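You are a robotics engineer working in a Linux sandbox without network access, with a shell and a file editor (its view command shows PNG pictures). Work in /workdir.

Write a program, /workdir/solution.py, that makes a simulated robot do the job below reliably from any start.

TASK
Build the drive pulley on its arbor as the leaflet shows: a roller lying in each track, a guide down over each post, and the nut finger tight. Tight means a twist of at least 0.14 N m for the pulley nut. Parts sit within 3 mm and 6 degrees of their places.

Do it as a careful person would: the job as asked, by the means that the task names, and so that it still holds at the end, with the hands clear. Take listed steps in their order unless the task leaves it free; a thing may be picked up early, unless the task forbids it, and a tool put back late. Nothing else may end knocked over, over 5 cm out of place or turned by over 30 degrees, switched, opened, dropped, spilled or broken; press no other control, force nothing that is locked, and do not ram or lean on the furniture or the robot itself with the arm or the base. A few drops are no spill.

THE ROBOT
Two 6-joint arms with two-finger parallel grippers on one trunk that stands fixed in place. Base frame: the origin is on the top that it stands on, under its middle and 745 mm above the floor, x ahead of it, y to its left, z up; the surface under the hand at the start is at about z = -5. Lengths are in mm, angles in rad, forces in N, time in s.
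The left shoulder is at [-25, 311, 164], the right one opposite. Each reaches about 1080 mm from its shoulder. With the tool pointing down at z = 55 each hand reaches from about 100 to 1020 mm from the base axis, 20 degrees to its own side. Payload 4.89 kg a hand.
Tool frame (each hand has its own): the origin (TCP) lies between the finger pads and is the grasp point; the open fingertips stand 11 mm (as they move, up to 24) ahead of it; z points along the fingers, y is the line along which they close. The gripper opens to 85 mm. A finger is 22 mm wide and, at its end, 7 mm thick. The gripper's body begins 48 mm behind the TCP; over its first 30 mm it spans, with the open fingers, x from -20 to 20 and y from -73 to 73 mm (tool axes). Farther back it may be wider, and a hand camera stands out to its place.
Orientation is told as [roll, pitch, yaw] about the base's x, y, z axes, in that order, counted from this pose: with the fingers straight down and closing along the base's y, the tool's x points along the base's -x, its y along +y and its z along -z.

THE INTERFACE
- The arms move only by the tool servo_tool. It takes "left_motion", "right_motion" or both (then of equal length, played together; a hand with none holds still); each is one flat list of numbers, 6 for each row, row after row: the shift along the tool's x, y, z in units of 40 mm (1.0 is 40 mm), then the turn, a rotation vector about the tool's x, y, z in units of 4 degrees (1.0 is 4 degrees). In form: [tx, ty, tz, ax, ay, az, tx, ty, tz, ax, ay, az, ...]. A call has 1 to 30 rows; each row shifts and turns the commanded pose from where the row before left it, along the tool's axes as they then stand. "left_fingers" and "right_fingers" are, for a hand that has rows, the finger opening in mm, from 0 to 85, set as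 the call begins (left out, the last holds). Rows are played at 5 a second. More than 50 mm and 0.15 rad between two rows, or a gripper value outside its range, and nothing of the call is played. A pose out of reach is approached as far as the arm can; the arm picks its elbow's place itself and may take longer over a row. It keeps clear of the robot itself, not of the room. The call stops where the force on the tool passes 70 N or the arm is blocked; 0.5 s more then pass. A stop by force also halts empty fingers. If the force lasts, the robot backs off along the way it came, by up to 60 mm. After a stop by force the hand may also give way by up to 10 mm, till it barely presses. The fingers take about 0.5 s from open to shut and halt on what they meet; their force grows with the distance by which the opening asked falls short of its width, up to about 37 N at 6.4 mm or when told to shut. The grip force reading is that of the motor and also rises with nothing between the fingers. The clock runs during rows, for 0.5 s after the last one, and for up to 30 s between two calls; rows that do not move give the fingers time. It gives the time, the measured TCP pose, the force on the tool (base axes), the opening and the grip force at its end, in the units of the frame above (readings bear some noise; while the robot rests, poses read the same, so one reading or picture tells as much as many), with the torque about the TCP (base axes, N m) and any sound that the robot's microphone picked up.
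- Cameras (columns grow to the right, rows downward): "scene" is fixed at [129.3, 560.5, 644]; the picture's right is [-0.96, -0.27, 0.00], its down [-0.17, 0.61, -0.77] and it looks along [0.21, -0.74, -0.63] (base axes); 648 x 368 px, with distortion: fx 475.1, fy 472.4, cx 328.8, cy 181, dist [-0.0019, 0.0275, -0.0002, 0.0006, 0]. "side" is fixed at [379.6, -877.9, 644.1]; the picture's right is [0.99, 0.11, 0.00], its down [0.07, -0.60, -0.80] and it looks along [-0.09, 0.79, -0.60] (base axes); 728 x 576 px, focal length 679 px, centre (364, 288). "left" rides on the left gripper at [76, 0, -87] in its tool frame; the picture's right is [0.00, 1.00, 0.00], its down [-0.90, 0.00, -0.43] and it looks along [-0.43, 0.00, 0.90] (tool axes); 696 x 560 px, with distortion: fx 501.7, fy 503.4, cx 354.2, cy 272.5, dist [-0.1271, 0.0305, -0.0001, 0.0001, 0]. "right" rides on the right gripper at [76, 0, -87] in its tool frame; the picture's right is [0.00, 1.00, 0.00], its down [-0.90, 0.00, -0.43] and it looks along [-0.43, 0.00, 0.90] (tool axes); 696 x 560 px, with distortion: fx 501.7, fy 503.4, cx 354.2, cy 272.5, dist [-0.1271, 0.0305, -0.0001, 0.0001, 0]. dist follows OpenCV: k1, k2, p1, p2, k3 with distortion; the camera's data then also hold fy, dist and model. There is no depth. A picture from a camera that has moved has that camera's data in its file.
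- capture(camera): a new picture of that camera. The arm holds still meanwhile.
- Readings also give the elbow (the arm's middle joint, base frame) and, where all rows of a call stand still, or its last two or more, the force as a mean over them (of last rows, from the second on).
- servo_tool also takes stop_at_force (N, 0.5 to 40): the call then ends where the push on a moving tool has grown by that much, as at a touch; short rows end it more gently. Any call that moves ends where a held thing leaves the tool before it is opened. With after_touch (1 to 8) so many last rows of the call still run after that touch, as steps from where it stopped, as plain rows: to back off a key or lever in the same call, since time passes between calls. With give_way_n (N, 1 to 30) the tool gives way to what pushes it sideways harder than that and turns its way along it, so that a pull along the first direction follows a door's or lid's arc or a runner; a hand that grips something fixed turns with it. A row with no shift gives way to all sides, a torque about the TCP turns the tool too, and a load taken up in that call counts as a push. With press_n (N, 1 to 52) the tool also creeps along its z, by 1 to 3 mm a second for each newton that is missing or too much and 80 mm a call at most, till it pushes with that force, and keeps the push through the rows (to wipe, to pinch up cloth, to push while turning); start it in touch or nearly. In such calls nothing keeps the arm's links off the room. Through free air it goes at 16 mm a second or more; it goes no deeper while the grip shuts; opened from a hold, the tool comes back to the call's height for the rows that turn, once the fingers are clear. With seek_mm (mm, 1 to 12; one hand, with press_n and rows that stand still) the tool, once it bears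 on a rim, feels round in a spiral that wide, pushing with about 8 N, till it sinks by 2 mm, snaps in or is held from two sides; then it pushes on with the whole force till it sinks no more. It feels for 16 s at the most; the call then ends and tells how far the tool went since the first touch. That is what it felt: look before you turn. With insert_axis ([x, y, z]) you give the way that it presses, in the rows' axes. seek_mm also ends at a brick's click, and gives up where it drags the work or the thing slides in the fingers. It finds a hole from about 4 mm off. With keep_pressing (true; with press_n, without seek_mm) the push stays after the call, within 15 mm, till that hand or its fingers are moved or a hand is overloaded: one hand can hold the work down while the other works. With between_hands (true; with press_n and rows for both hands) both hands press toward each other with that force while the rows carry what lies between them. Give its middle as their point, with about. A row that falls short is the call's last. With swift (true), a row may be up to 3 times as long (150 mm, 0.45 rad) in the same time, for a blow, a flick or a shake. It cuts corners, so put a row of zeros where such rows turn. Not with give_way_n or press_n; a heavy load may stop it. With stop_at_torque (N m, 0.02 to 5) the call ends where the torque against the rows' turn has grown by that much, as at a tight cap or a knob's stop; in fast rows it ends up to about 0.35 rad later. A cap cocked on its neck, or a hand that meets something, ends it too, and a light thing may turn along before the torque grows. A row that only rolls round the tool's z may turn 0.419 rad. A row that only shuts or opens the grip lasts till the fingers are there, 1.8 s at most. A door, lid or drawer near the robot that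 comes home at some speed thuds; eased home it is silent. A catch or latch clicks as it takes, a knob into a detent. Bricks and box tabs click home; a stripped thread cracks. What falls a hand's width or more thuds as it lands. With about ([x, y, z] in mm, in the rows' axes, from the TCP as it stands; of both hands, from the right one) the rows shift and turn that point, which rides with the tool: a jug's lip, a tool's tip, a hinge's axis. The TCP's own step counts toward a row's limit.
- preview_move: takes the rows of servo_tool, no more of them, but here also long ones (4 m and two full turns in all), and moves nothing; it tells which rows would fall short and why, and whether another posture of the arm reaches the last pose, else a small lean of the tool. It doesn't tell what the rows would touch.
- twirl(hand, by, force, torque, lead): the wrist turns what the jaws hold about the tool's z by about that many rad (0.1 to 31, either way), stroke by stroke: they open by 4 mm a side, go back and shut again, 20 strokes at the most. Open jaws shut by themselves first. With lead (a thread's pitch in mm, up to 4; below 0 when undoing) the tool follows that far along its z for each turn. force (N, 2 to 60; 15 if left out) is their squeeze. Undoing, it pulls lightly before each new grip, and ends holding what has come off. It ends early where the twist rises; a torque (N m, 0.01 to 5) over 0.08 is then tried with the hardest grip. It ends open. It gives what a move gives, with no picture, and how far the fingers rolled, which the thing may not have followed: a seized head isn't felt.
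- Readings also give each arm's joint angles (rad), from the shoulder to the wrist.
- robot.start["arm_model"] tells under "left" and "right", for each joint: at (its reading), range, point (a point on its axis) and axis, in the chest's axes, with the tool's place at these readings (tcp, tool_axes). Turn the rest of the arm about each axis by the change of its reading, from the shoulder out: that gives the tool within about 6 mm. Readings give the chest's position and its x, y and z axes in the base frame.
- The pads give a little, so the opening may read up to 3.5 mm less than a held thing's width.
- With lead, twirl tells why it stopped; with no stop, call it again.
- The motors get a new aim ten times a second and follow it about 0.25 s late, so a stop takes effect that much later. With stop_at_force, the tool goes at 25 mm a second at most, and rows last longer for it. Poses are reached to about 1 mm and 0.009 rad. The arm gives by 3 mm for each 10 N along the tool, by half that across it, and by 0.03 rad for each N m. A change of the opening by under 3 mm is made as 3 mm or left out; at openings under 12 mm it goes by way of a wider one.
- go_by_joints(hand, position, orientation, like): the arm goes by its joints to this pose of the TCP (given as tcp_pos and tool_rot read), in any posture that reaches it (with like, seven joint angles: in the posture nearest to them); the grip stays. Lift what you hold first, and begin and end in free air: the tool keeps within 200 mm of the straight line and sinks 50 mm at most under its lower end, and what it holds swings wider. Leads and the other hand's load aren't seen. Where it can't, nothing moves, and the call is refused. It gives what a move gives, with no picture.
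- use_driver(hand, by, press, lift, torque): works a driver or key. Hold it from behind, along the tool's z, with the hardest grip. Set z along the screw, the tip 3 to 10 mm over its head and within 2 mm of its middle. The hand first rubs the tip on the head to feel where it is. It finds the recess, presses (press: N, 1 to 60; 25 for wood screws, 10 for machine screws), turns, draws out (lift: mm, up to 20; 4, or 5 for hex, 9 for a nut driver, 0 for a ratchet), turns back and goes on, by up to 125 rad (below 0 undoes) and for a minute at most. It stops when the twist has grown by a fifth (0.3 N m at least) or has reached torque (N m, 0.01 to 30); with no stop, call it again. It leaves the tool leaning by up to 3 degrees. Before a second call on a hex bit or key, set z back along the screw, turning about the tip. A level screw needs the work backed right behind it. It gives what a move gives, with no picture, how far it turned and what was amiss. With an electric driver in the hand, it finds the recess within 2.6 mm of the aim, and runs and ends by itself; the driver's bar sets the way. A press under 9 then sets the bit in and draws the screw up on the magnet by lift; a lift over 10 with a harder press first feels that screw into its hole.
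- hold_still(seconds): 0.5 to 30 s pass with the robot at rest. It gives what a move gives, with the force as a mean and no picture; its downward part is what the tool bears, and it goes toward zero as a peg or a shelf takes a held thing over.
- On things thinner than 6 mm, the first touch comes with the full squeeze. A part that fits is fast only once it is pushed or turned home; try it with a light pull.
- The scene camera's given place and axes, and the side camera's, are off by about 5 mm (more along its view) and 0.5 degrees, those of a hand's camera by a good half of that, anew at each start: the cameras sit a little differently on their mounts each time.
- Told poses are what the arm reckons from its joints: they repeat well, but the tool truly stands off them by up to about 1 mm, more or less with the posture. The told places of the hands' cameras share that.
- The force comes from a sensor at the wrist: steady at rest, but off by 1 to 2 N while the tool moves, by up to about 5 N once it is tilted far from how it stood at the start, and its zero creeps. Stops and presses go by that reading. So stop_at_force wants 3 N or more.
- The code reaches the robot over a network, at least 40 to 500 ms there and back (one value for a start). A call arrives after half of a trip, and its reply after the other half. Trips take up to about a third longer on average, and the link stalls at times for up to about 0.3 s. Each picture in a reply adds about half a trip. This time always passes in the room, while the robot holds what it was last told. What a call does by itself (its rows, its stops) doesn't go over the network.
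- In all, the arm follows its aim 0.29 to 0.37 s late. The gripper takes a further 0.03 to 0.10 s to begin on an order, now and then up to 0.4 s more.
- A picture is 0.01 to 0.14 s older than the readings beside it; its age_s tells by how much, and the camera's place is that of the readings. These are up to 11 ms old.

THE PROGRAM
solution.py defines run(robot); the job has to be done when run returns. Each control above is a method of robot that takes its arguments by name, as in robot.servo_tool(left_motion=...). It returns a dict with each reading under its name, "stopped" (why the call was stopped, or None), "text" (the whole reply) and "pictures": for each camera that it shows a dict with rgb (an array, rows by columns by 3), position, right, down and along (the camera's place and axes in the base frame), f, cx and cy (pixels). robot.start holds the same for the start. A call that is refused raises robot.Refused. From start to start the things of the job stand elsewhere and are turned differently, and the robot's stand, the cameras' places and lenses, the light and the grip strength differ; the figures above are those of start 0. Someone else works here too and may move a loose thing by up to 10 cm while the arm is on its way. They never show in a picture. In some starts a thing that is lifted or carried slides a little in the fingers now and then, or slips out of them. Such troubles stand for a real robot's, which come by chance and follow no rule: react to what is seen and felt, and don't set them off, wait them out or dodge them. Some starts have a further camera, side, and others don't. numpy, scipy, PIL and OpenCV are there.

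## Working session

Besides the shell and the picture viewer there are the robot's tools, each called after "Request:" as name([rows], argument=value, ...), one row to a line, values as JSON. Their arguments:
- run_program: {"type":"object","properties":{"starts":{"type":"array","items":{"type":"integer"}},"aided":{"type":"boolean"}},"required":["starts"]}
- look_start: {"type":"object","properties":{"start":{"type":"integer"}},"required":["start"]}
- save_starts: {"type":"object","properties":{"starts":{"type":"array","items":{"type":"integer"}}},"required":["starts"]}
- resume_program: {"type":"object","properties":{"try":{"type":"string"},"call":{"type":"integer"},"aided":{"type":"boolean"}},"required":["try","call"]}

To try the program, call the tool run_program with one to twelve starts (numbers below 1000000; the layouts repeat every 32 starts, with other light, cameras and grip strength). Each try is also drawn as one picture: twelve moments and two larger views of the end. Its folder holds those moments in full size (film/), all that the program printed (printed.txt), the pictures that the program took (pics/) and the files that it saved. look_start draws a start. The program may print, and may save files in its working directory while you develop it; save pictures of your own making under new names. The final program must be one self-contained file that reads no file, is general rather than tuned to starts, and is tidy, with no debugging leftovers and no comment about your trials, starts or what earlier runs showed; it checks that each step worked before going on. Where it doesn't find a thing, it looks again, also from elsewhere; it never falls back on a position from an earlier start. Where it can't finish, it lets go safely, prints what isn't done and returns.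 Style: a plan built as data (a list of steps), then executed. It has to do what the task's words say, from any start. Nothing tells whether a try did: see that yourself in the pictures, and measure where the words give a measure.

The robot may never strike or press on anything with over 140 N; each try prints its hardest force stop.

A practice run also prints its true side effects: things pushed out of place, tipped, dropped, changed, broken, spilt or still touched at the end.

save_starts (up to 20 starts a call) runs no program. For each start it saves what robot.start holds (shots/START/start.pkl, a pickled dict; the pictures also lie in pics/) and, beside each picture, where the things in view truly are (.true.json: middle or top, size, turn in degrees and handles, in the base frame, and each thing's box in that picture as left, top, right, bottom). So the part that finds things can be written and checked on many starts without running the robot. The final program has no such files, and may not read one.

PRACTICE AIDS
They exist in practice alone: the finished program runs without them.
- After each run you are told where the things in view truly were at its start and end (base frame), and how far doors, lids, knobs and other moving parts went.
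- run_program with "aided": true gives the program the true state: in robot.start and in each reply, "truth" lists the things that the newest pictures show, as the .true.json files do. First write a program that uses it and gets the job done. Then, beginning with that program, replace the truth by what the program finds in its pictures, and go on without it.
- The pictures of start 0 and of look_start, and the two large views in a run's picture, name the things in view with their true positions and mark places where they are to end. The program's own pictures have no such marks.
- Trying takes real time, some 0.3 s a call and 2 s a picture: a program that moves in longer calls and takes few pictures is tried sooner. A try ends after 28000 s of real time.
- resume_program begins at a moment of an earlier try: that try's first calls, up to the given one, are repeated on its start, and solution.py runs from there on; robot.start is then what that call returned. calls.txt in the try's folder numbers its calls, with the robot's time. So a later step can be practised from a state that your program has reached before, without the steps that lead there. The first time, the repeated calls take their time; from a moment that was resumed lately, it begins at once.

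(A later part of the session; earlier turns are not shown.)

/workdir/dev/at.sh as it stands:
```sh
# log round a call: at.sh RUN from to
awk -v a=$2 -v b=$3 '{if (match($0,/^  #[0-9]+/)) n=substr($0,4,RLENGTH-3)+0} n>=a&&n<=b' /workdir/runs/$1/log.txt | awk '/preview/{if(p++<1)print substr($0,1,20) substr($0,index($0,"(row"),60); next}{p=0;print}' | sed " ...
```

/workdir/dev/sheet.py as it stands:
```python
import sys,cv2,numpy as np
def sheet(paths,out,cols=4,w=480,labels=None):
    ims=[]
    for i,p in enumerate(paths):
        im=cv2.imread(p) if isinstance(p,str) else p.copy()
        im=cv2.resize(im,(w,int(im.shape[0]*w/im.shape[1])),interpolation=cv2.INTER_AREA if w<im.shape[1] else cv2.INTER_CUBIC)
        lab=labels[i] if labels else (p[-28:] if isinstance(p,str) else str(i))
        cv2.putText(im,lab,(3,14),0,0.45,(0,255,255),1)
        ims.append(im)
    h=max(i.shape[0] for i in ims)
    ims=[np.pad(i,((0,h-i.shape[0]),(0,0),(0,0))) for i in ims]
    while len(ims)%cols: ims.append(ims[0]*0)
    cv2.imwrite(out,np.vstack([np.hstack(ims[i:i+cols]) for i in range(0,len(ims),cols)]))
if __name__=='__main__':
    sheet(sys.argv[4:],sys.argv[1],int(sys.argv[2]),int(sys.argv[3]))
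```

Request:
run_program(starts=[47,48,49,50,51,53,54,56,58,59,61,62], aided=true)

```text
start 47: the program ran to its end; ended at 89 s after 78 calls; force stops 0; side effects: none; picture: runs/034_start47/film.png
truly, at the start (base frame, mm): black spacer ring middle [441.0, -262.0, 760.0], turned -124.0 degrees; steel bush middle [285.0, -155.0, 757.0], turned -142.0 degrees; pulley half middle [247.0, 136.0, 762.0], turned -102.0 degrees; ramp plate middle [503.0, 108.0, 746.0], turned -65.0 degrees; pulley washer middle [414.0, -303.0, 759.0], turned -124.0 degrees; roller weight middle [529.0, -116.0, 750.0], turned -28.0 degrees; roller weight middle [479.0, -94.0, 750.0], turned 127.0 degrees; roller weight middle [233.0, -75.0, 750.0], turned -83.0 degrees; roller weight middle [365.0, 25.0, 750.0], turned 69.0 degrees; roller weight middle [105.0, -152.0, 750.0], turned -58.0 degrees; roller weight middle [232.0, -292.0, 758.0], turned -168.0 degrees; nylon guide middle [401.0, 212.0, 749.0], turned 33.0 degrees; nylon guide middle [269.0, -19.0, 749.0], turned 22.0 degrees; nylon guide middle [510.0, -51.0, 749.0], turned 119.0 degrees; pulley nut middle [366.0, 119.0, 746.0], turned 149.0 degrees
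truly, at the end (base frame, mm): black spacer ring middle [441.0, -262.0, 760.0], turned -124.0 degrees; steel bush middle [285.0, -155.0, 757.0], turned -142.0 degrees; pulley half middle [247.0, 136.0, 762.0], turned -102.0 degrees; ramp plate middle [503.0, 108.0, 746.0], turned -65.0 degrees; pulley washer middle [414.0, -303.0, 759.0], turned -124.0 degrees; roller weight middle [529.0, -116.0, 750.0], turned -28.0 degrees; roller weight middle [479.0, -94.0, 750.0], turned 127.0 degrees; roller weight middle [233.0, -75.0, 750.0], turned -83.0 degrees; roller weight middle [365.0, 25.0, 750.0], turned 69.0 degrees; roller weight middle [105.0, -152.0, 750.0], turned -58.0 degrees; roller weight middle [232.0, -292.0, 758.0], turned -168.0 degrees; nylon guide middle [401.0, 212.0, 749.0], turned 33.0 degrees; nylon guide middle [269.0, -19.0, 749.0], turned 22.0 degrees; nylon guide middle [510.0, -51.0, 749.0], turned 119.0 degrees; pulley nut middle [366.0, 119.0, 746.0], turned 149.0 degrees
! #19 v7 find_arbor: the arbor was not found
! #38 v14 find_arbor: the arbor was not found
! #57 v21 find_arbor: the arbor was not found
! #76 v28 find_arbor: the arbor was not found
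! #78 v30 find_arbor: neither hand is over the work table
Could not find the arbor: neither hand is over the work table.
Not done: find the arbor; find the leaflet's stand; calibrate the hand cameras; look the table over; make room round the arbor; put the spacer ring on the arbor; put the bush on the spacer ring; press the pulley half onto the bush; lay a roller in track 1; lay a roller in track 2; lay a roller in track 3; lay a roller in track 4; lay a roller in track 5; lay a roller in track 6; put the ramp plate on; push a guide down over post 1; push a guide down over post 2; push a guide down over post 3; put the washer on; screw the nut on finger tight; clear the hands away and check the pulley.
wall 69 cpu 2 views 30 calls 78

start 48: the program ran to its end; ended at 1551 s after 684 calls; force stops 0; side effects: none; picture: runs/034_start48/film.png
truly, at the start (base frame, mm): black spacer ring middle [406.0, -265.0, 12.0], turned -95.0 degrees; steel bush middle [537.0, -353.0, 10.0], turned 50.0 degrees; pulley half middle [205.0, -11.0, 14.0], turned 170.0 degrees; ramp plate middle [468.0, 116.0, -1.0], turned 18.0 degrees; pulley washer middle [402.0, -315.0, 12.0], turned -95.0 degrees; roller weight middle [347.0, -389.0, 1.0], turned -126.0 degrees; roller weight middle [293.0, -342.0, 11.0], turned -106.0 degrees; roller weight middle [221.0, -460.0, 3.0], turned -2.0 degrees; roller weight middle [132.0, -291.0, 3.0], turned 143.0 degrees; roller weight middle [326.0, -127.0, 11.0], turned 133.0 degrees; roller weight middle [385.0, -478.0, 3.0], turned 10.0 degrees; nylon guide middle [340.0, -12.0, 1.0], turned 174.0 degrees; nylon guide middle [261.0, -146.0, 1.0], turned -138.0 degrees; nylon guide middle [186.0, -196.0, 1.0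], turned 3.0 degrees; pulley nut middle [203.0, -153.0, -1.0], turned 125.0 degrees; leaflet middle [645.0, -79.0, 125.0], turned -98.0 degrees
truly, at the end (base frame, mm): black spacer ring middle [364.0, -125.0, 24.0], turned -36.0 degrees; steel bush middle [364.0, -126.0, 43.0], turned -5.0 degrees; pulley half middle [365.0, -125.0, 47.0], turned 114.0 degrees; ramp plate middle [364.0, -125.0, 66.0], turned -6.0 degrees; pulley washer middle [364.0, -126.0, 74.0], turned 114.0 degrees; roller weight middle [381.0, -103.0, 49.0], turned 144.0 degrees; roller weight middle [393.0, -128.0, 49.0], turned -96.0 degrees; roller weight middle [336.0, -123.0, 49.0], turned -96.0 degrees; roller weight middle [376.0, -150.0, 49.0], turned -157.0 degrees; roller weight middle [348.0, -147.0, 49.0], turned -36.0 degrees; roller weight middle [353.0, -101.0, 49.0], turned 24.0 degrees; nylon guide middle [402.0, -108.0, 63.0], turned 25.0 degrees; nylon guide middle [331.0, -101.0, 63.0], turned 145.0 degrees; nylon guide middle [360.0, -166.0, 63.0], turned -95.0 degrees; pulley nut middle [364.0, -125.0, 81.0], turned -16.0 degrees; leaflet middle [646.0, -79.0, 125.0], turned -97.0 degrees
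! #121 v30 place: TEST DROP black spacer ring at r 3
! #153 v36 sink: the black spacer ring slipped out of the fingers
! #177 v41 place: TEST DROP steel bush at r 0
! #593 v111 place: TEST DROP pulley washer at r 70
! HOVER DROP pulley nut 1
! #646 v121 sink: the pulley nut slipped out of the fingers
The pulley is built.
wall 1746 cpu 224 views 129 calls 684

start 49: the program ran to its end; ended at 1213 s after 566 calls; force stops 0; side effects: none; picture: runs/034_start49/film.png
truly, at the start (base frame, mm): black spacer ring middle [401.0, -126.0, 15.0], turned -79.0 degrees; steel bush middle [140.0, -131.0, 12.0], turned -46.0 degrees; pulley half middle [186.0, 148.0, 17.0], turned -84.0 degrees; ramp plate middle [365.0, 188.0, 1.0], turned -39.0 degrees; pulley washer middle [410.0, -175.0, 14.0], turned -79.0 degrees; roller weight middle [316.0, -149.0, 13.0], turned -169.0 degrees; roller weight middle [128.0, 21.0, 5.0], turned -88.0 degrees; roller weight middle [460.0, -19.0, 5.0], turned -103.0 degrees; roller weight middle [141.0, -176.0, 5.0], turned 72.0 degrees; roller weight middle [159.0, -318.0, 5.0], turned 141.0 degrees; roller weight middle [250.0, -56.0, 4.0], turned -112.0 degrees; nylon guide middle [367.0, 306.0, 4.0], turned 27.0 degrees; nylon guide middle [244.0, 18.0, 4.0], turned -49.0 degrees; nylon guide middle [486.0, -139.0, 4.0], turned -113.0 degrees; pulley nut middle [115.0, 256.0, 1.0], turned -116.0 degrees; leaflet middle [640.0, 58.0, 128.0], turned -78.0 degrees
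truly, at the end (base frame, mm): black spacer ring middle [320.0, 8.0, 26.0], turned -81.0 degrees; steel bush middle [320.0, 8.0, 45.0], turned -50.0 degrees; pulley half middle [320.0, 8.0, 49.0], turned -110.0 degrees; ramp plate middle [320.0, 9.0, 69.0], turned -110.0 degrees; pulley washer middle [320.0, 9.0, 76.0], turned -28.0 degrees; roller weight middle [338.0, -13.0, 51.0], turned -140.0 degrees; roller weight middle [347.0, 13.0, 51.0], turned 100.0 degrees; roller weight middle [292.0, 3.0, 51.0], turned -80.0 degrees; roller weight middle [330.0, 35.0, 51.0], turned 161.0 degrees; roller weight middle [310.0, -18.0, 51.0], turned 160.0 degrees; roller weight middle [303.0, 30.0, 51.0], turned -140.0 degrees; nylon guide middle [281.0, 23.0, 65.0], turned 160.0 degrees; nylon guide middle [352.0, 35.0, 65.0], turned 40.0 degrees; nylon guide middle [328.0, -32.0, 65.0], turned -79.0 degrees; pulley nut middle [320.0, 8.0, 83.0], turned 67.0 degrees; roller board middle [289.0, -190.0, 1.0], turned -80.0 degrees
! #329 v69 place: stopped in row 7 (left hand): the held thing left the tool; the commanded pose is now the 
! TEST TWIST
! HOVER DROP ramp plate 14
! #365 v77 sink: the ramp plate slipped out of the fingers
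! #468 v96 place: TEST DROP pulley washer at r 109
! #522 v107 place: stopped in row 14 (right hand): the held thing left the tool; the commanded pose is now th
The pulley is built.
wall 1491 cpu 188 views 117 calls 566

start 50: the program ran to its end; ended at 2373 s after 1190 calls; force stops 0; side effects: none; picture: runs/034_start50/film.png
truly, at the start (base frame, mm): black spacer ring middle [415.0, -251.0, 19.0], turned -92.0 degrees; steel bush middle [262.0, -75.0, 17.0], turned -14.0 degrees; pulley half middle [138.0, 4.0, 21.0], turned 179.0 degrees; ramp plate middle [425.0, 182.0, 6.0], turned -59.0 degrees; pulley washer middle [413.0, -301.0, 19.0], turned -92.0 degrees; roller weight middle [255.0, -139.0, 9.0], turned -177.0 degrees; roller weight middle [331.0, -71.0, 17.0], turned 179.0 degrees; roller weight middle [422.0, -90.0, 17.0], turned -159.0 degrees; roller weight middle [199.0, -215.0, 9.0], turned -146.0 degrees; roller weight middle [491.0, -206.0, 9.0], turned -125.0 degrees; roller weight middle [264.0, -468.0, 9.0], turned -40.0 degrees; nylon guide middle [199.0, -168.0, 8.0], turned 108.0 degrees; nylon guide middle [251.0, 89.0, 8.0], turned 140.0 degrees; nylon guide middle [427.0, -169.0, 8.0], turned -151.0 degrees; pulley nut middle [297.0, -12.0, 5.0], turned -44.0 degrees; leaflet middle [691.0, -168.0, 132.0], turned -92.0 degrees
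truly, at the end (base frame, mm): black spacer ring middle [371.0, -95.0, 31.0], turned -70.0 degrees; steel bush middle [370.0, -95.0, 50.0], turned -108.0 degrees; pulley half middle [370.0, -95.0, 54.0], turned 103.0 degrees; ramp plate middle [371.0, -94.0, 73.0], turned -137.0 degrees; pulley washer middle [370.0, -95.0, 81.0], turned -94.0 degrees; roller weight middle [343.0, -87.0, 55.0], turned 76.0 degrees; roller weight middle [350.0, -115.0, 55.0], turned 133.0 degrees; roller weight middle [377.0, -123.0, 55.0], turned 13.0 degrees; roller weight middle [391.0, -75.0, 55.0], turned -47.0 degrees; roller weight middle [364.0, -68.0, 55.0], turned 12.0 degrees; roller weight middle [397.0, -103.0, 55.0], turned -107.0 degrees; nylon guide middle [359.0, -134.0, 70.0], turned -107.0 degrees; nylon guide middle [411.0, -85.0, 70.0], turned 13.0 degrees; nylon guide middle [342.0, -65.0, 70.0], turned 133.0 degrees; pulley nut middle [370.0, -95.0, 88.0], turned -81.0 degrees; roller board middle [299.0, -283.0, 5.0], turned -92.0 degrees
! #157 v36 place: TEST DROP black spacer ring at r 66
! #182 v41 take: the fingers missed the black spacer ring
! HOVER DROP pulley half 1
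! #251 v54 sink: the pulley half slipped out of the fingers
! #429 v105 fetch: no pulley half was found within reach
! #564 v137 place: TEST DROP roller weight at r 72
! HOVER DROP ramp plate 5
! #747 v181 sink: the ramp plate slipped out of the fingers
! #799 v191 place: TEST DROP nylon guide at r 75
! #917 v216 place: TEST DROP pulley washer at r 89
! #948 v223 take: the fingers missed the pulley washer
! #976 v230 take: the pulley washer slipped out of the fingers
! #1007 v237 take: the fingers missed the pulley washer
! #1037 v244 take: the fingers missed the pulley washer
! #1066 v251 take: the fingers missed the pulley washer
! #1095 v258 take: the fingers missed the pulley washer
! #1146 v269 place: TEST DROP pulley nut at r 16
The pulley is built.
wall 2700 cpu 610 views 279 calls 1190

start 51: the program ran to its end; ended at 296 s after 170 calls; force stops 0; side effects: none; picture: runs/034_start51/film.png
truly, at the start (base frame, mm): black spacer ring middle [453.0, -216.0, 16.0], turned -106.0 degrees; steel bush middle [309.0, -220.0, 21.0], turned 5.0 degrees; pulley half middle [249.0, 182.0, 18.0], turned -83.0 degrees; ramp plate middle [457.0, -27.0, 2.0], turned -35.0 degrees; pulley washer middle [439.0, -264.0, 15.0], turned -106.0 degrees; roller weight middle [450.0, -454.0, 6.0], turned -48.0 degrees; roller weight middle [74.0, -231.0, 6.0], turned -171.0 degrees; roller weight middle [385.0, -462.0, 6.0], turned 150.0 degrees; roller weight middle [198.0, -358.0, 14.0], turned -103.0 degrees; roller weight middle [158.0, -66.0, 6.0], turned 5.0 degrees; roller weight middle [232.0, -86.0, 6.0], turned 69.0 degrees; nylon guide middle [140.0, 45.0, 5.0], turned -142.0 degrees; nylon guide middle [362.0, 24.0, 5.0], turned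 -41.0 degrees; nylon guide middle [233.0, -414.0, 5.0], turned 125.0 degrees; pulley nut middle [111.0, -8.0, 2.0], turned -77.0 degrees; leaflet middle [634.0, -182.0, 129.0], turned -101.0 degrees
truly, at the end (base frame, mm): black spacer ring middle [339.0, -106.0, 28.0], turned 159.0 degrees; steel bush middle [339.0, -105.0, 46.0], turned 14.0 degrees; pulley half middle [249.0, 182.0, 18.0], turned -83.0 degrees; ramp plate middle [457.0, -27.0, 2.0], turned -35.0 degrees; pulley washer middle [439.0, -264.0, 15.0], turned -106.0 degrees; roller weight middle [450.0, -454.0, 6.0], turned -48.0 degrees; roller weight middle [74.0, -231.0, 6.0], turned -171.0 degrees; roller weight middle [385.0, -462.0, 6.0], turned 150.0 degrees; roller weight middle [198.0, -358.0, 14.0], turned -103.0 degrees; roller weight middle [158.0, -66.0, 6.0], turned 5.0 degrees; roller weight middle [232.0, -86.0, 6.0], turned 69.0 degrees; nylon guide middle [140.0, 45.0, 5.0], turned -142.0 degrees; nylon guide middle [362.0, 24.0, 5.0], turned -41.0 degrees; nylon guide middle [233.0, -414.0, 5.0], turned 125.0 degrees; pulley nut middle [111.0, -8.0, 2.0], turned -77.0 degrees
! #135 v34 reach_for: stopped in row 1 (left hand): the arm was blocked (arm near the other arm); the commanded 
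! #140 v35 reach_for: stopped in row 1 (left hand): the arm was blocked (arm near the other arm); the commanded 
! #145 v36 reach_for: stopped in row 1 (left hand): the arm was blocked (arm near the other arm); the commanded 
! #150 v37 reach_for: stopped in row 1 (left hand): the arm was blocked (arm near the other arm); the commanded 
! #155 v38 reach_for: stopped in row 1 (left hand): the arm was blocked (arm near the other arm); the commanded 
! #160 v39 reach_for: stopped in row 1 (left hand): the arm was blocked (arm near the other arm); the commanded 
! #165 v40 reach_for: stopped in row 1 (left hand): the arm was blocked (arm near the other arm); the commanded 
! #170 v41 reach_for: stopped in row 1 (left hand): the arm was blocked (arm near the other arm); the commanded 
Could not press the pulley half onto the bush: stopped in row 1 (left hand): the arm was blocked (arm near the other arm); the commanded pose is now the measured one.
Not done: press the pulley half onto the bush; lay a roller in track 1; lay a roller in track 2; lay a roller in track 3; lay a roller in track 4; lay a roller in track 5; lay a roller in track 6; put the ramp plate on; push a guide down over post 1; push a guide down over post 2; push a guide down over post 3; put the washer on; screw the nut on finger tight; clear the hands away and check the pulley.
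wall 535 cpu 84 views 41 calls 170

start 53: the program ran to its end; ended at 1342 s after 559 calls; force stops 0; side effects: none; picture: runs/034_start53/film.png
truly, at the start (base frame, mm): black spacer ring middle [485.0, -209.0, 14.0], turned -44.0 degrees; steel bush middle [364.0, -65.0, 11.0], turned 99.0 degrees; pulley half middle [159.0, -37.0, 16.0], turned -142.0 degrees; ramp plate middle [278.0, 37.0, 0.0], turned 21.0 degrees; pulley washer middle [521.0, -244.0, 13.0], turned -44.0 degrees; roller weight middle [439.0, -444.0, 4.0], turned 126.0 degrees; roller weight middle [239.0, -35.0, 4.0], turned -129.0 degrees; roller weight middle [260.0, -203.0, 4.0], turned 68.0 degrees; roller weight middle [445.0, -56.0, 4.0], turned -135.0 degrees; roller weight middle [220.0, -128.0, 4.0], turned 65.0 degrees; roller weight middle [435.0, -224.0, 4.0], turned 38.0 degrees; nylon guide middle [224.0, 150.0, 3.0], turned 90.0 degrees; nylon guide middle [212.0, -354.0, 3.0], turned -38.0 degrees; nylon guide middle [507.0, -53.0, 3.0], turned 132.0 degrees; pulley nut middle [428.0, 50.0, 0.0], turned 68.0 degrees; leaflet middle [558.0, 102.0, 127.0], turned -53.0 degrees
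truly, at the end (base frame, mm): black spacer ring middle [328.0, -127.0, 26.0], turned -93.0 degrees; steel bush middle [328.0, -126.0, 44.0], turned 90.0 degrees; pulley half middle [329.0, -126.0, 49.0], turned -66.0 degrees; ramp plate middle [328.0, -127.0, 68.0], turned -66.0 degrees; pulley washer middle [327.0, -127.0, 75.0], turned 81.0 degrees; roller weight middle [356.0, -129.0, 50.0], turned -95.0 degrees; roller weight middle [301.0, -124.0, 50.0], turned -95.0 degrees; roller weight middle [312.0, -150.0, 50.0], turned -36.0 degrees; roller weight middle [341.0, -152.0, 50.0], turned -156.0 degrees; roller weight middle [317.0, -101.0, 50.0], turned -156.0 degrees; roller weight middle [345.0, -104.0, 50.0], turned 144.0 degrees; nylon guide middle [290.0, -144.0, 65.0], turned -155.0 degrees; nylon guide middle [362.0, -150.0, 65.0], turned -35.0 degrees; nylon guide middle [332.0, -85.0, 65.0], turned 84.0 degrees; pulley nut middle [328.0, -127.0, 83.0], turned 98.0 degrees; roller board middle [399.0, -315.0, 0.0], turned -51.0 degrees
! #116 v29 place: TEST DROP pulley half at r 155
! TEST TWIST
! #335 v76 place: TEST DROP nylon guide at r 93
! HOVER DROP pulley nut 1
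! #521 v117 sink: the pulley nut slipped out of the fingers
The pulley is built.
wall 1619 cpu 220 views 125 calls 559

start 54: the program ran to its end; ended at 1356 s after 666 calls; force stops 0; side effects: none; picture: runs/034_start54/film.png
truly, at the start (base frame, mm): black spacer ring middle [439.0, -34.0, 10.0], turned -129.0 degrees; steel bush middle [273.0, 15.0, 16.0], turned 86.0 degrees; pulley half middle [230.0, 262.0, 12.0], turned -180.0 degrees; ramp plate middle [452.0, 216.0, -3.0], turned -23.0 degrees; pulley washer middle [408.0, -73.0, 10.0], turned -129.0 degrees; roller weight middle [329.0, 231.0, 1.0], turned 52.0 degrees; roller weight middle [121.0, 40.0, 1.0], turned -97.0 degrees; roller weight middle [193.0, 73.0, 1.0], turned 115.0 degrees; roller weight middle [496.0, 105.0, 1.0], turned -68.0 degrees; roller weight middle [285.0, -288.0, 1.0], turned -158.0 degrees; roller weight middle [323.0, -212.0, 1.0], turned 45.0 degrees; nylon guide middle [245.0, 128.0, -1.0], turned 97.0 degrees; nylon guide middle [134.0, 115.0, -1.0], turned 85.0 degrees; nylon guide middle [174.0, 170.0, -1.0], turned -109.0 degrees; pulley nut middle [418.0, 373.0, -3.0], turned 87.0 degrees; leaflet middle [643.0, 66.0, 124.0], turned -104.0 degrees
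truly, at the end (base frame, mm): black spacer ring middle [335.0, 104.0, 22.0], turned -18.0 degrees; steel bush middle [335.0, 105.0, 41.0], turned -53.0 degrees; pulley half middle [336.0, 105.0, 45.0], turned 139.0 degrees; ramp plate middle [335.0, 105.0, 65.0], turned 19.0 degrees; pulley washer middle [335.0, 105.0, 72.0], turned -95.0 degrees; roller weight middle [341.0, 132.0, 47.0], turned 168.0 degrees; roller weight middle [315.0, 123.0, 47.0], turned -131.0 degrees; roller weight middle [363.0, 114.0, 47.0], turned -71.0 degrees; roller weight middle [331.0, 77.0, 47.0], turned -11.0 degrees; roller weight middle [357.0, 87.0, 47.0], turned 49.0 degrees; nylon guide middle [295.0, 113.0, 61.0], turned 169.0 degrees; nylon guide middle [363.0, 136.0, 61.0], turned 49.0 degrees; nylon guide middle [349.0, 65.0, 61.0], turned -71.0 degrees; pulley nut middle [335.0, 104.0, 79.0], turned -133.0 degrees; roller board middle [237.0, -60.0, -3.0], turned -100.0 degrees; ring board middle [401.0, -80.0, 0.0], turned -129.0 degrees
! #120 v30 place: TEST DROP black spacer ring at r 50
! #146 v35 take: the fingers missed the black spacer ring
! #189 v43 place: TEST DROP steel bush at r 73
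! #409 v88 place: TEST DROP nylon guide at r 101
! #559 v121 place: TEST DROP pulley nut at r 241
! #592 v129 place: stopped in row 8 (left hand): the held thing left the tool; the commanded pose is now the 
! HOVER DROP pulley nut 1
! #628 v137 sink: the pulley nut slipped out of the fingers
The pulley is built.
wall 1756 cpu 275 views 145 calls 666

start 56: the program ran to its end; ended at 1789 s after 906 calls; force stops 0; side effects: none; picture: runs/034_start56/film.png
truly, at the start (base frame, mm): black spacer ring middle [463.0, -268.0, 14.0], turned -82.0 degrees; steel bush middle [416.0, -170.0, 20.0], turned -123.0 degrees; pulley half middle [235.0, 9.0, 16.0], turned 28.0 degrees; ramp plate middle [409.0, 88.0, 1.0], turned -65.0 degrees; pulley washer middle [470.0, -317.0, 14.0], turned -82.0 degrees; roller weight middle [508.0, -167.0, 4.0], turned -137.0 degrees; roller weight middle [314.0, -124.0, 4.0], turned 115.0 degrees; roller weight middle [585.0, -328.0, 4.0], turned -82.0 degrees; roller weight middle [260.0, -258.0, 12.0], turned -56.0 degrees; roller weight middle [367.0, -391.0, 12.0], turned 26.0 degrees; roller weight middle [448.0, -20.0, 4.0], turned 103.0 degrees; nylon guide middle [565.0, -282.0, 3.0], turned 167.0 degrees; nylon guide middle [503.0, -58.0, 3.0], turned -143.0 degrees; nylon guide middle [529.0, 15.0, 3.0], turned 138.0 degrees; pulley nut middle [399.0, 199.0, 0.0], turned 124.0 degrees; ring board middle [472.0, -327.0, 3.0], turned -82.0 degrees
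truly, at the end (base frame, mm): black spacer ring middle [404.0, -126.0, 26.0], turned -69.0 degrees; steel bush middle [404.0, -126.0, 45.0], turned -158.0 degrees; pulley half middle [404.0, -126.0, 49.0], turned 54.0 degrees; ramp plate middle [404.0, -126.0, 68.0], turned -66.0 degrees; pulley washer middle [420.0, -168.0, 66.0], turned -62.0 degrees; roller weight middle [377.0, -122.0, 50.0], turned -95.0 degrees; roller weight middle [393.0, -100.0, 50.0], turned -156.0 degrees; roller weight middle [415.0, -151.0, 50.0], turned 21.0 degrees; roller weight middle [421.0, -103.0, 50.0], turned 144.0 degrees; roller weight middle [432.0, -128.0, 50.0], turned 84.0 degrees; roller weight middle [388.0, -148.0, 50.0], turned 143.0 degrees; nylon guide middle [438.0, -150.0, 65.0], turned -36.0 degrees; nylon guide middle [408.0, -85.0, 65.0], turned 84.0 degrees; nylon guide middle [366.0, -143.0, 65.0], turned -156.0 degrees; pulley nut middle [399.0, 199.0, 0.0], turned 124.0 degrees
! #116 v31 place: TEST DROP black spacer ring at r 11
! #185 v44 place: stopped in row 8 (right hand): the held thing left the tool; the commanded pose is now the
! #224 v54 place: stopped in row 4 (right hand): the held thing left the tool; the commanded pose is now the
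! #425 v97 take: the fingers missed the nylon guide
! #499 v108 place: TEST DROP nylon guide at r 76
! #556 v119 place: TEST DROP pulley washer at r 0
! #733 v171 fetch: no pulley washer was found within reach
! #906 v219 fetch: no pulley washer was found within reach
Could not put the washer on: no pulley washer was found within reach.
Not done: put the washer on; screw the nut on finger tight; clear the hands away and check the pulley.
wall 2103 cpu 461 views 219 calls 906

start 58: the program ran to its end; ended at 1615 s after 790 calls; force stops 0; side effects: none; picture: runs/034_start58/film.png
truly, at the start (base frame, mm): black spacer ring middle [405.0, -127.0, 14.0], turned -83.0 degrees; steel bush middle [458.0, -15.0, 12.0], turned 137.0 degrees; pulley half middle [205.0, 251.0, 16.0], turned 24.0 degrees; ramp plate middle [412.0, 215.0, 1.0], turned 114.0 degrees; pulley washer middle [411.0, -177.0, 14.0], turned -83.0 degrees; roller weight middle [202.0, -329.0, 4.0], turned 120.0 degrees; roller weight middle [273.0, -355.0, 4.0], turned -166.0 degrees; roller weight middle [409.0, -41.0, 4.0], turned 95.0 degrees; roller weight middle [179.0, 128.0, 4.0], turned 135.0 degrees; roller weight middle [264.0, 106.0, 4.0], turned 56.0 degrees; roller weight middle [376.0, -7.0, 12.0], turned -174.0 degrees; nylon guide middle [517.0, -76.0, 3.0], turned -155.0 degrees; nylon guide middle [481.0, -224.0, 3.0], turned -36.0 degrees; nylon guide middle [103.0, -39.0, 3.0], turned -92.0 degrees; pulley nut middle [174.0, -74.0, 0.0], turned -125.0 degrees; leaflet middle [647.0, -43.0, 127.0], turned -85.0 degrees
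truly, at the end (base frame, mm): black spacer ring middle [324.0, 1.0, 26.0], turned -92.0 degrees; steel bush middle [324.0, 0.0, 45.0], turned 85.0 degrees; pulley half middle [324.0, 1.0, 49.0], turned 7.0 degrees; ramp plate middle [324.0, 1.0, 68.0], turned 7.0 degrees; pulley washer middle [324.0, 1.0, 76.0], turned 152.0 degrees; roller weight middle [352.0, 4.0, 50.0], turned -83.0 degrees; roller weight middle [335.0, 26.0, 50.0], turned -23.0 degrees; roller weight middle [297.0, -3.0, 50.0], turned -82.0 degrees; roller weight middle [313.0, -25.0, 50.0], turned 157.0 degrees; roller weight middle [307.0, 23.0, 50.0], turned 37.0 degrees; nylon guide middle [286.0, 17.0, 65.0], turned 157.0 degrees; nylon guide middle [357.0, 26.0, 65.0], turned 37.0 degrees; nylon guide middle [330.0, -41.0, 65.0], turned -84.0 degrees; pulley nut middle [324.0, 1.0, 83.0], turned -100.0 degrees; roller board middle [281.0, -195.0, 0.0], turned -84.0 degrees; ring board middle [412.0, -187.0, 3.0], turned -83.0 degrees
! #106 v27 set_down: stopped in row 10 (right hand): the held thing left the tool; the commanded pose is now th
! #132 v32 place: TEST DROP black spacer ring at r 119
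! #166 v40 sink: the black spacer ring slipped out of the fingers
! TEST TWIST
! #605 v135 place: TEST DROP pulley washer at r 98
! #636 v142 take: the fingers missed the pulley washer
! #666 v149 place: stopped in row 10 (left hand): the held thing left the tool; the commanded pose is now the
! #697 v156 take: the fingers missed the pulley washer
! HOVER DROP pulley nut 2
! #752 v168 sink: the pulley nut slipped out of the fingers
The pulley is built.
wall 1927 cpu 299 views 176 calls 790

start 59: the program ran to its end; ended at 1231 s after 610 calls; force stops 0; side effects: none; picture: runs/034_start59/film.png
truly, at the start (base frame, mm): black spacer ring middle [425.0, -251.0, 16.0], turned -91.0 degrees; steel bush middle [124.0, -156.0, 14.0], turned -89.0 degrees; pulley half middle [152.0, 50.0, 18.0], turned -81.0 degrees; ramp plate middle [409.0, 98.0, 3.0], turned -134.0 degrees; pulley washer middle [425.0, -301.0, 16.0], turned -91.0 degrees; roller weight middle [402.0, -449.0, 7.0], turned 110.0 degrees; roller weight middle [231.0, -150.0, 7.0], turned -76.0 degrees; roller weight middle [352.0, -215.0, 15.0], turned 177.0 degrees; roller weight middle [545.0, -106.0, 7.0], turned 153.0 degrees; roller weight middle [262.0, -439.0, 7.0], turned -151.0 degrees; roller weight middle [281.0, -129.0, 7.0], turned -92.0 degrees; nylon guide middle [303.0, -93.0, 5.0], turned 81.0 degrees; nylon guide middle [368.0, -6.0, 5.0], turned -1.0 degrees; nylon guide middle [150.0, -202.0, 5.0], turned -11.0 degrees; pulley nut middle [177.0, -67.0, 3.0], turned 77.0 degrees; leaflet middle [673.0, -57.0, 130.0], turned -91.0 degrees
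truly, at the end (base frame, mm): black spacer ring middle [370.0, -100.0, 28.0], turned 128.0 degrees; steel bush middle [370.0, -100.0, 47.0], turned -118.0 degrees; pulley half middle [370.0, -100.0, 51.0], turned -120.0 degrees; ramp plate middle [369.0, -100.0, 71.0], turned -119.0 degrees; pulley washer middle [369.0, -100.0, 78.0], turned 14.0 degrees; roller weight middle [384.0, -75.0, 53.0], turned 150.0 degrees; roller weight middle [398.0, -99.0, 53.0], turned -90.0 degrees; roller weight middle [384.0, -124.0, 53.0], turned -151.0 degrees; roller weight middle [342.0, -100.0, 53.0], turned -90.0 degrees; roller weight middle [356.0, -75.0, 53.0], turned 30.0 degrees; roller weight middle [356.0, -124.0, 53.0], turned -31.0 degrees; nylon guide middle [406.0, -79.0, 67.0], turned 30.0 degrees; nylon guide middle [334.0, -79.0, 67.0], turned 150.0 degrees; nylon guide middle [370.0, -141.0, 67.0], turned -89.0 degrees; pulley nut middle [370.0, -100.0, 85.0], turned 86.0 degrees; roller board middle [312.0, -295.0, 3.0], turned -88.0 degrees
! #157 v36 place: TEST DROP black spacer ring at r 14
! TEST TWIST
! HOVER DROP ramp plate 10
! #372 v78 sink: the ramp plate slipped out of the fingers
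! #405 v85 place: TEST DROP nylon guide at r 85
! HOVER DROP pulley nut 1
! #572 v119 sink: the pulley nut slipped out of the fingers
The pulley is built.
wall 1563 cpu 213 views 127 calls 610

start 61: the program ran to its end; ended at 1335 s after 453 calls; force stops 0; side effects: none; picture: runs/034_start61/film.png
truly, at the start (base frame, mm): black spacer ring middle [492.0, -182.0, 18.0], turned -48.0 degrees; steel bush middle [465.0, -433.0, 15.0], turned 109.0 degrees; pulley half middle [131.0, -199.0, 20.0], turned -124.0 degrees; ramp plate middle [284.0, 61.0, 4.0], turned -154.0 degrees; pulley washer middle [525.0, -219.0, 17.0], turned -48.0 degrees; roller weight middle [272.0, -410.0, 8.0], turned -81.0 degrees; roller weight middle [231.0, -331.0, 8.0], turned 171.0 degrees; roller weight middle [469.0, -115.0, 8.0], turned 111.0 degrees; roller weight middle [357.0, -19.0, 8.0], turned -69.0 degrees; roller weight middle [509.0, -338.0, 8.0], turned -162.0 degrees; roller weight middle [423.0, -139.0, 8.0], turned 85.0 degrees; nylon guide middle [209.0, -6.0, 7.0], turned 96.0 degrees; nylon guide middle [390.0, -200.0, 7.0], turned -79.0 degrees; nylon guide middle [53.0, -68.0, 7.0], turned -20.0 degrees; pulley nut middle [403.0, -72.0, 4.0], turned -110.0 degrees; leaflet middle [602.0, 17.0, 131.0], turned -41.0 degrees
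truly, at the end (base frame, mm): black spacer ring middle [304.0, -128.0, 30.0], turned 170.0 degrees; pulley half middle [304.0, -127.0, 67.0], turned 127.0 degrees; ramp plate middle [284.0, 61.0, 4.0], turned -154.0 degrees; pulley washer middle [525.0, -219.0, 17.0], turned -48.0 degrees; roller weight middle [272.0, -410.0, 8.0], turned -81.0 degrees; roller weight middle [231.0, -331.0, 8.0], turned 171.0 degrees; roller weight middle [469.0, -115.0, 8.0], turned 111.0 degrees; roller weight middle [357.0, -19.0, 8.0], turned -69.0 degrees; roller weight middle [509.0, -338.0, 8.0], turned -162.0 degrees; roller weight middle [423.0, -139.0, 8.0], turned 85.0 degrees; nylon guide middle [209.0, -6.0, 7.0], turned 96.0 degrees; nylon guide middle [390.0, -200.0, 7.0], turned -79.0 degrees; nylon guide middle [53.0, -68.0, 7.0], turned -20.0 degrees; pulley nut middle [403.0, -72.0, 4.0], turned -110.0 degrees
! #113 v29 take: the pulley half slipped out of the fingers
! HOVER DROP pulley half 11
! #161 v41 sink: the pulley half slipped out of the fingers
! #310 v86 fetch: no pulley half was found within reach
! #453 v131 fetch: no pulley half was found within reach
Could not press the pulley half onto the bush: no pulley half was found within reach.
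Not done: press the pulley half onto the bush; lay a roller in track 1; lay a roller in track 2; lay a roller in track 3; lay a roller in track 4; lay a roller in track 5; lay a roller in track 6; put the ramp plate on; push a guide down over post 1; push a guide down over post 2; push a guide down over post 3; put the washer on; screw the nut on finger tight; clear the hands away and check the pulley.
wall 1892 cpu 561 views 131 calls 453

start 62: the program ran to its end; ended at 1454 s after 743 calls; force stops 0; side effects: none; picture: runs/034_start62/film.png
truly, at the start (base frame, mm): black spacer ring middle [418.0, -249.0, 19.0], turned -42.0 degrees; steel bush middle [482.0, -528.0, 16.0], turned 30.0 degrees; pulley half middle [88.0, -178.0, 21.0], turned 94.0 degrees; ramp plate middle [101.0, 110.0, 5.0], turned 29.0 degrees; pulley washer middle [455.0, -283.0, 18.0], turned -42.0 degrees; roller weight middle [219.0, -134.0, 9.0], turned -157.0 degrees; roller weight middle [332.0, -504.0, 9.0], turned 88.0 degrees; roller weight middle [311.0, -299.0, 8.0], turned 141.0 degrees; roller weight middle [543.0, -393.0, 9.0], turned -165.0 degrees; roller weight middle [224.0, -290.0, 9.0], turned -44.0 degrees; roller weight middle [324.0, -178.0, 17.0], turned 176.0 degrees; nylon guide middle [279.0, -534.0, 8.0], turned -84.0 degrees; nylon guide middle [321.0, -71.0, 8.0], turned -101.0 degrees; nylon guide middle [217.0, -32.0, 8.0], turned -139.0 degrees; pulley nut middle [155.0, -6.0, 5.0], turned -2.0 degrees; leaflet middle [570.0, -73.0, 132.0], turned -35.0 degrees
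truly, at the end (base frame, mm): black spacer ring middle [290.0, -199.0, 31.0], turned 74.0 degrees; steel bush middle [290.0, -198.0, 49.0], turned 74.0 degrees; pulley half middle [290.0, -198.0, 54.0], turned 47.0 degrees; ramp plate middle [101.0, 110.0, 5.0], turned 29.0 degrees; pulley washer middle [455.0, -283.0, 18.0], turned -42.0 degrees; roller weight middle [29.0, -52.0, 8.0], turned 97.0 degrees; roller weight middle [282.0, -172.0, 55.0], turned 18.0 degrees; roller weight middle [309.0, -178.0, 55.0], turned -42.0 degrees; roller weight middle [271.0, -220.0, 55.0], turned -43.0 degrees; roller weight middle [262.0, -192.0, 55.0], turned -103.0 degrees; roller weight middle [317.0, -204.0, 55.0], turned 77.0 degrees; nylon guide middle [279.0, -534.0, 8.0], turned -84.0 degrees; nylon guide middle [313.0, -71.0, 8.0], turned -93.0 degrees; nylon guide middle [217.0, -32.0, 8.0], turned -139.0 degrees; pulley nut middle [155.0, -6.0, 5.0], turned -2.0 degrees; leaflet middle [570.0, -73.0, 132.0], turned -35.0 degrees
! #203 v47 place: stopped in row 8 (right hand): the held thing left the tool; the commanded pose is now the
! #337 v80 place: TEST DROP roller weight at r 30
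! #440 v105 place: stopped in row 11 (right hand): the held thing left the tool; the commanded pose is now th
! #611 v156 fetch: no roller weight was found within reach
! #743 v198 fetch: no roller weight was found within reach
Could not lay a roller in track 6: no roller weight was found within reach.
Not done: lay a roller in track 6; put the ramp plate on; push a guide down over post 1; push a guide down over post 2; push a guide down over post 3; put the washer on; screw the nut on finger tight; clear the hands away and check the pulley.
wall 1910 cpu 451 views 198 calls 743
```

```bash
cd /workdir/dev; ls ../runs/034_start47/film | head -20 | tr '\n' ' '; python sheet.py /tmp/a.png 3 500 $(ls ../runs/034_start47/film/* | sed -n '1p;13p') $(ls ../runs/034_start51/film/* | sed -n '12p;13p;14p'); sh at.sh 034_start51 124 140 230
```

```text
00_0s.png 01_7s.png 02_15s.png 03_28s.png 04_37s.png 05_44s.png 06_50s.png 07_59s.png 08_66s.png 09_81s.png 10_88s.png 11_89s.png   #124 right 1  [338.7, -105.5, 147.3] F [0.2, -0.8, 0.1] o 21.8  
  #125 right 30 {'saf': 5.0} [339.0, -105.3, 107.9] F [0.6, 0.6, 0.0] o 21.8  30 : TOUCH 
 > sink False off goal [ 0.69  0.61 37.8 ]
  #126 right 3 {'press_n': 10, 'seek_mm': 3} [339.2, -104.6, 67.7] F [0.1, -0.6, 0.0] o 21.8  3 : it sank and bears again, or is held from two sides {'the right tool went since the first touch': [-0.3, 0.8, -0.2]}
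  #127 right 2 {'saf': 5.0} [339.3, -104.7, 67.7] F [0.1, -0.6, 2.2] o 21.8  
 > sink True off goal [ 0.1 -0.1 -2.4]
  #128 right 3 {'right': 31.8} [339.2, -104.7, 66.2] F [0.1, -0.1, -0.4] o 32.0  
  #129 right 9  [338.7, -104.8, 153.0] F [0.3, -0.5, -0.9] o 32.0  
 > place
  view 33 right mount
 > measure_stack arbor [-0.08 -0.26  0.  ] 0.0
 > sits steel bush True m 0.90 c 0.45 off [-0.07  0.4   0.  ]
 > mount steel bush ==============================
 > found_in False
  #132 right 12 {'right': 85.0} [263.6, 208.6, 135.2] F [0.1, -2.2, -0.6] o 84.7  
  view 34 right fetch
 > study half[249 182  -4]0.80
  #135 right 4 {'right': 49.0} [263.8, 208.6, 135.2] F [0.5, -2.3, -0.5] o 49.0  1 : the arm was blocked (arm near the other arm) 
! #135 v34 reach_for:  1 : the arm was blocked (arm near the other arm); the commanded 
 > found_in False
  #137 right 4 {'right': 85.0} [264.7, 208.5, 134.2] F [0.5, -1.3, -0.5] o 84.7  
  view 35 right fetch
 > study half[249 182  -4]0.79
  #140 right 4 {'right': 49.0} [264.7, 208.5, 134.2] F [0.6, -1.0, -0.3] o 49.0  1 : the arm was blocked (arm near the other arm) 
! #140 v35 reach_for:  1 : the arm was blocked (arm near the other arm); the commanded 
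 > found_in False
```

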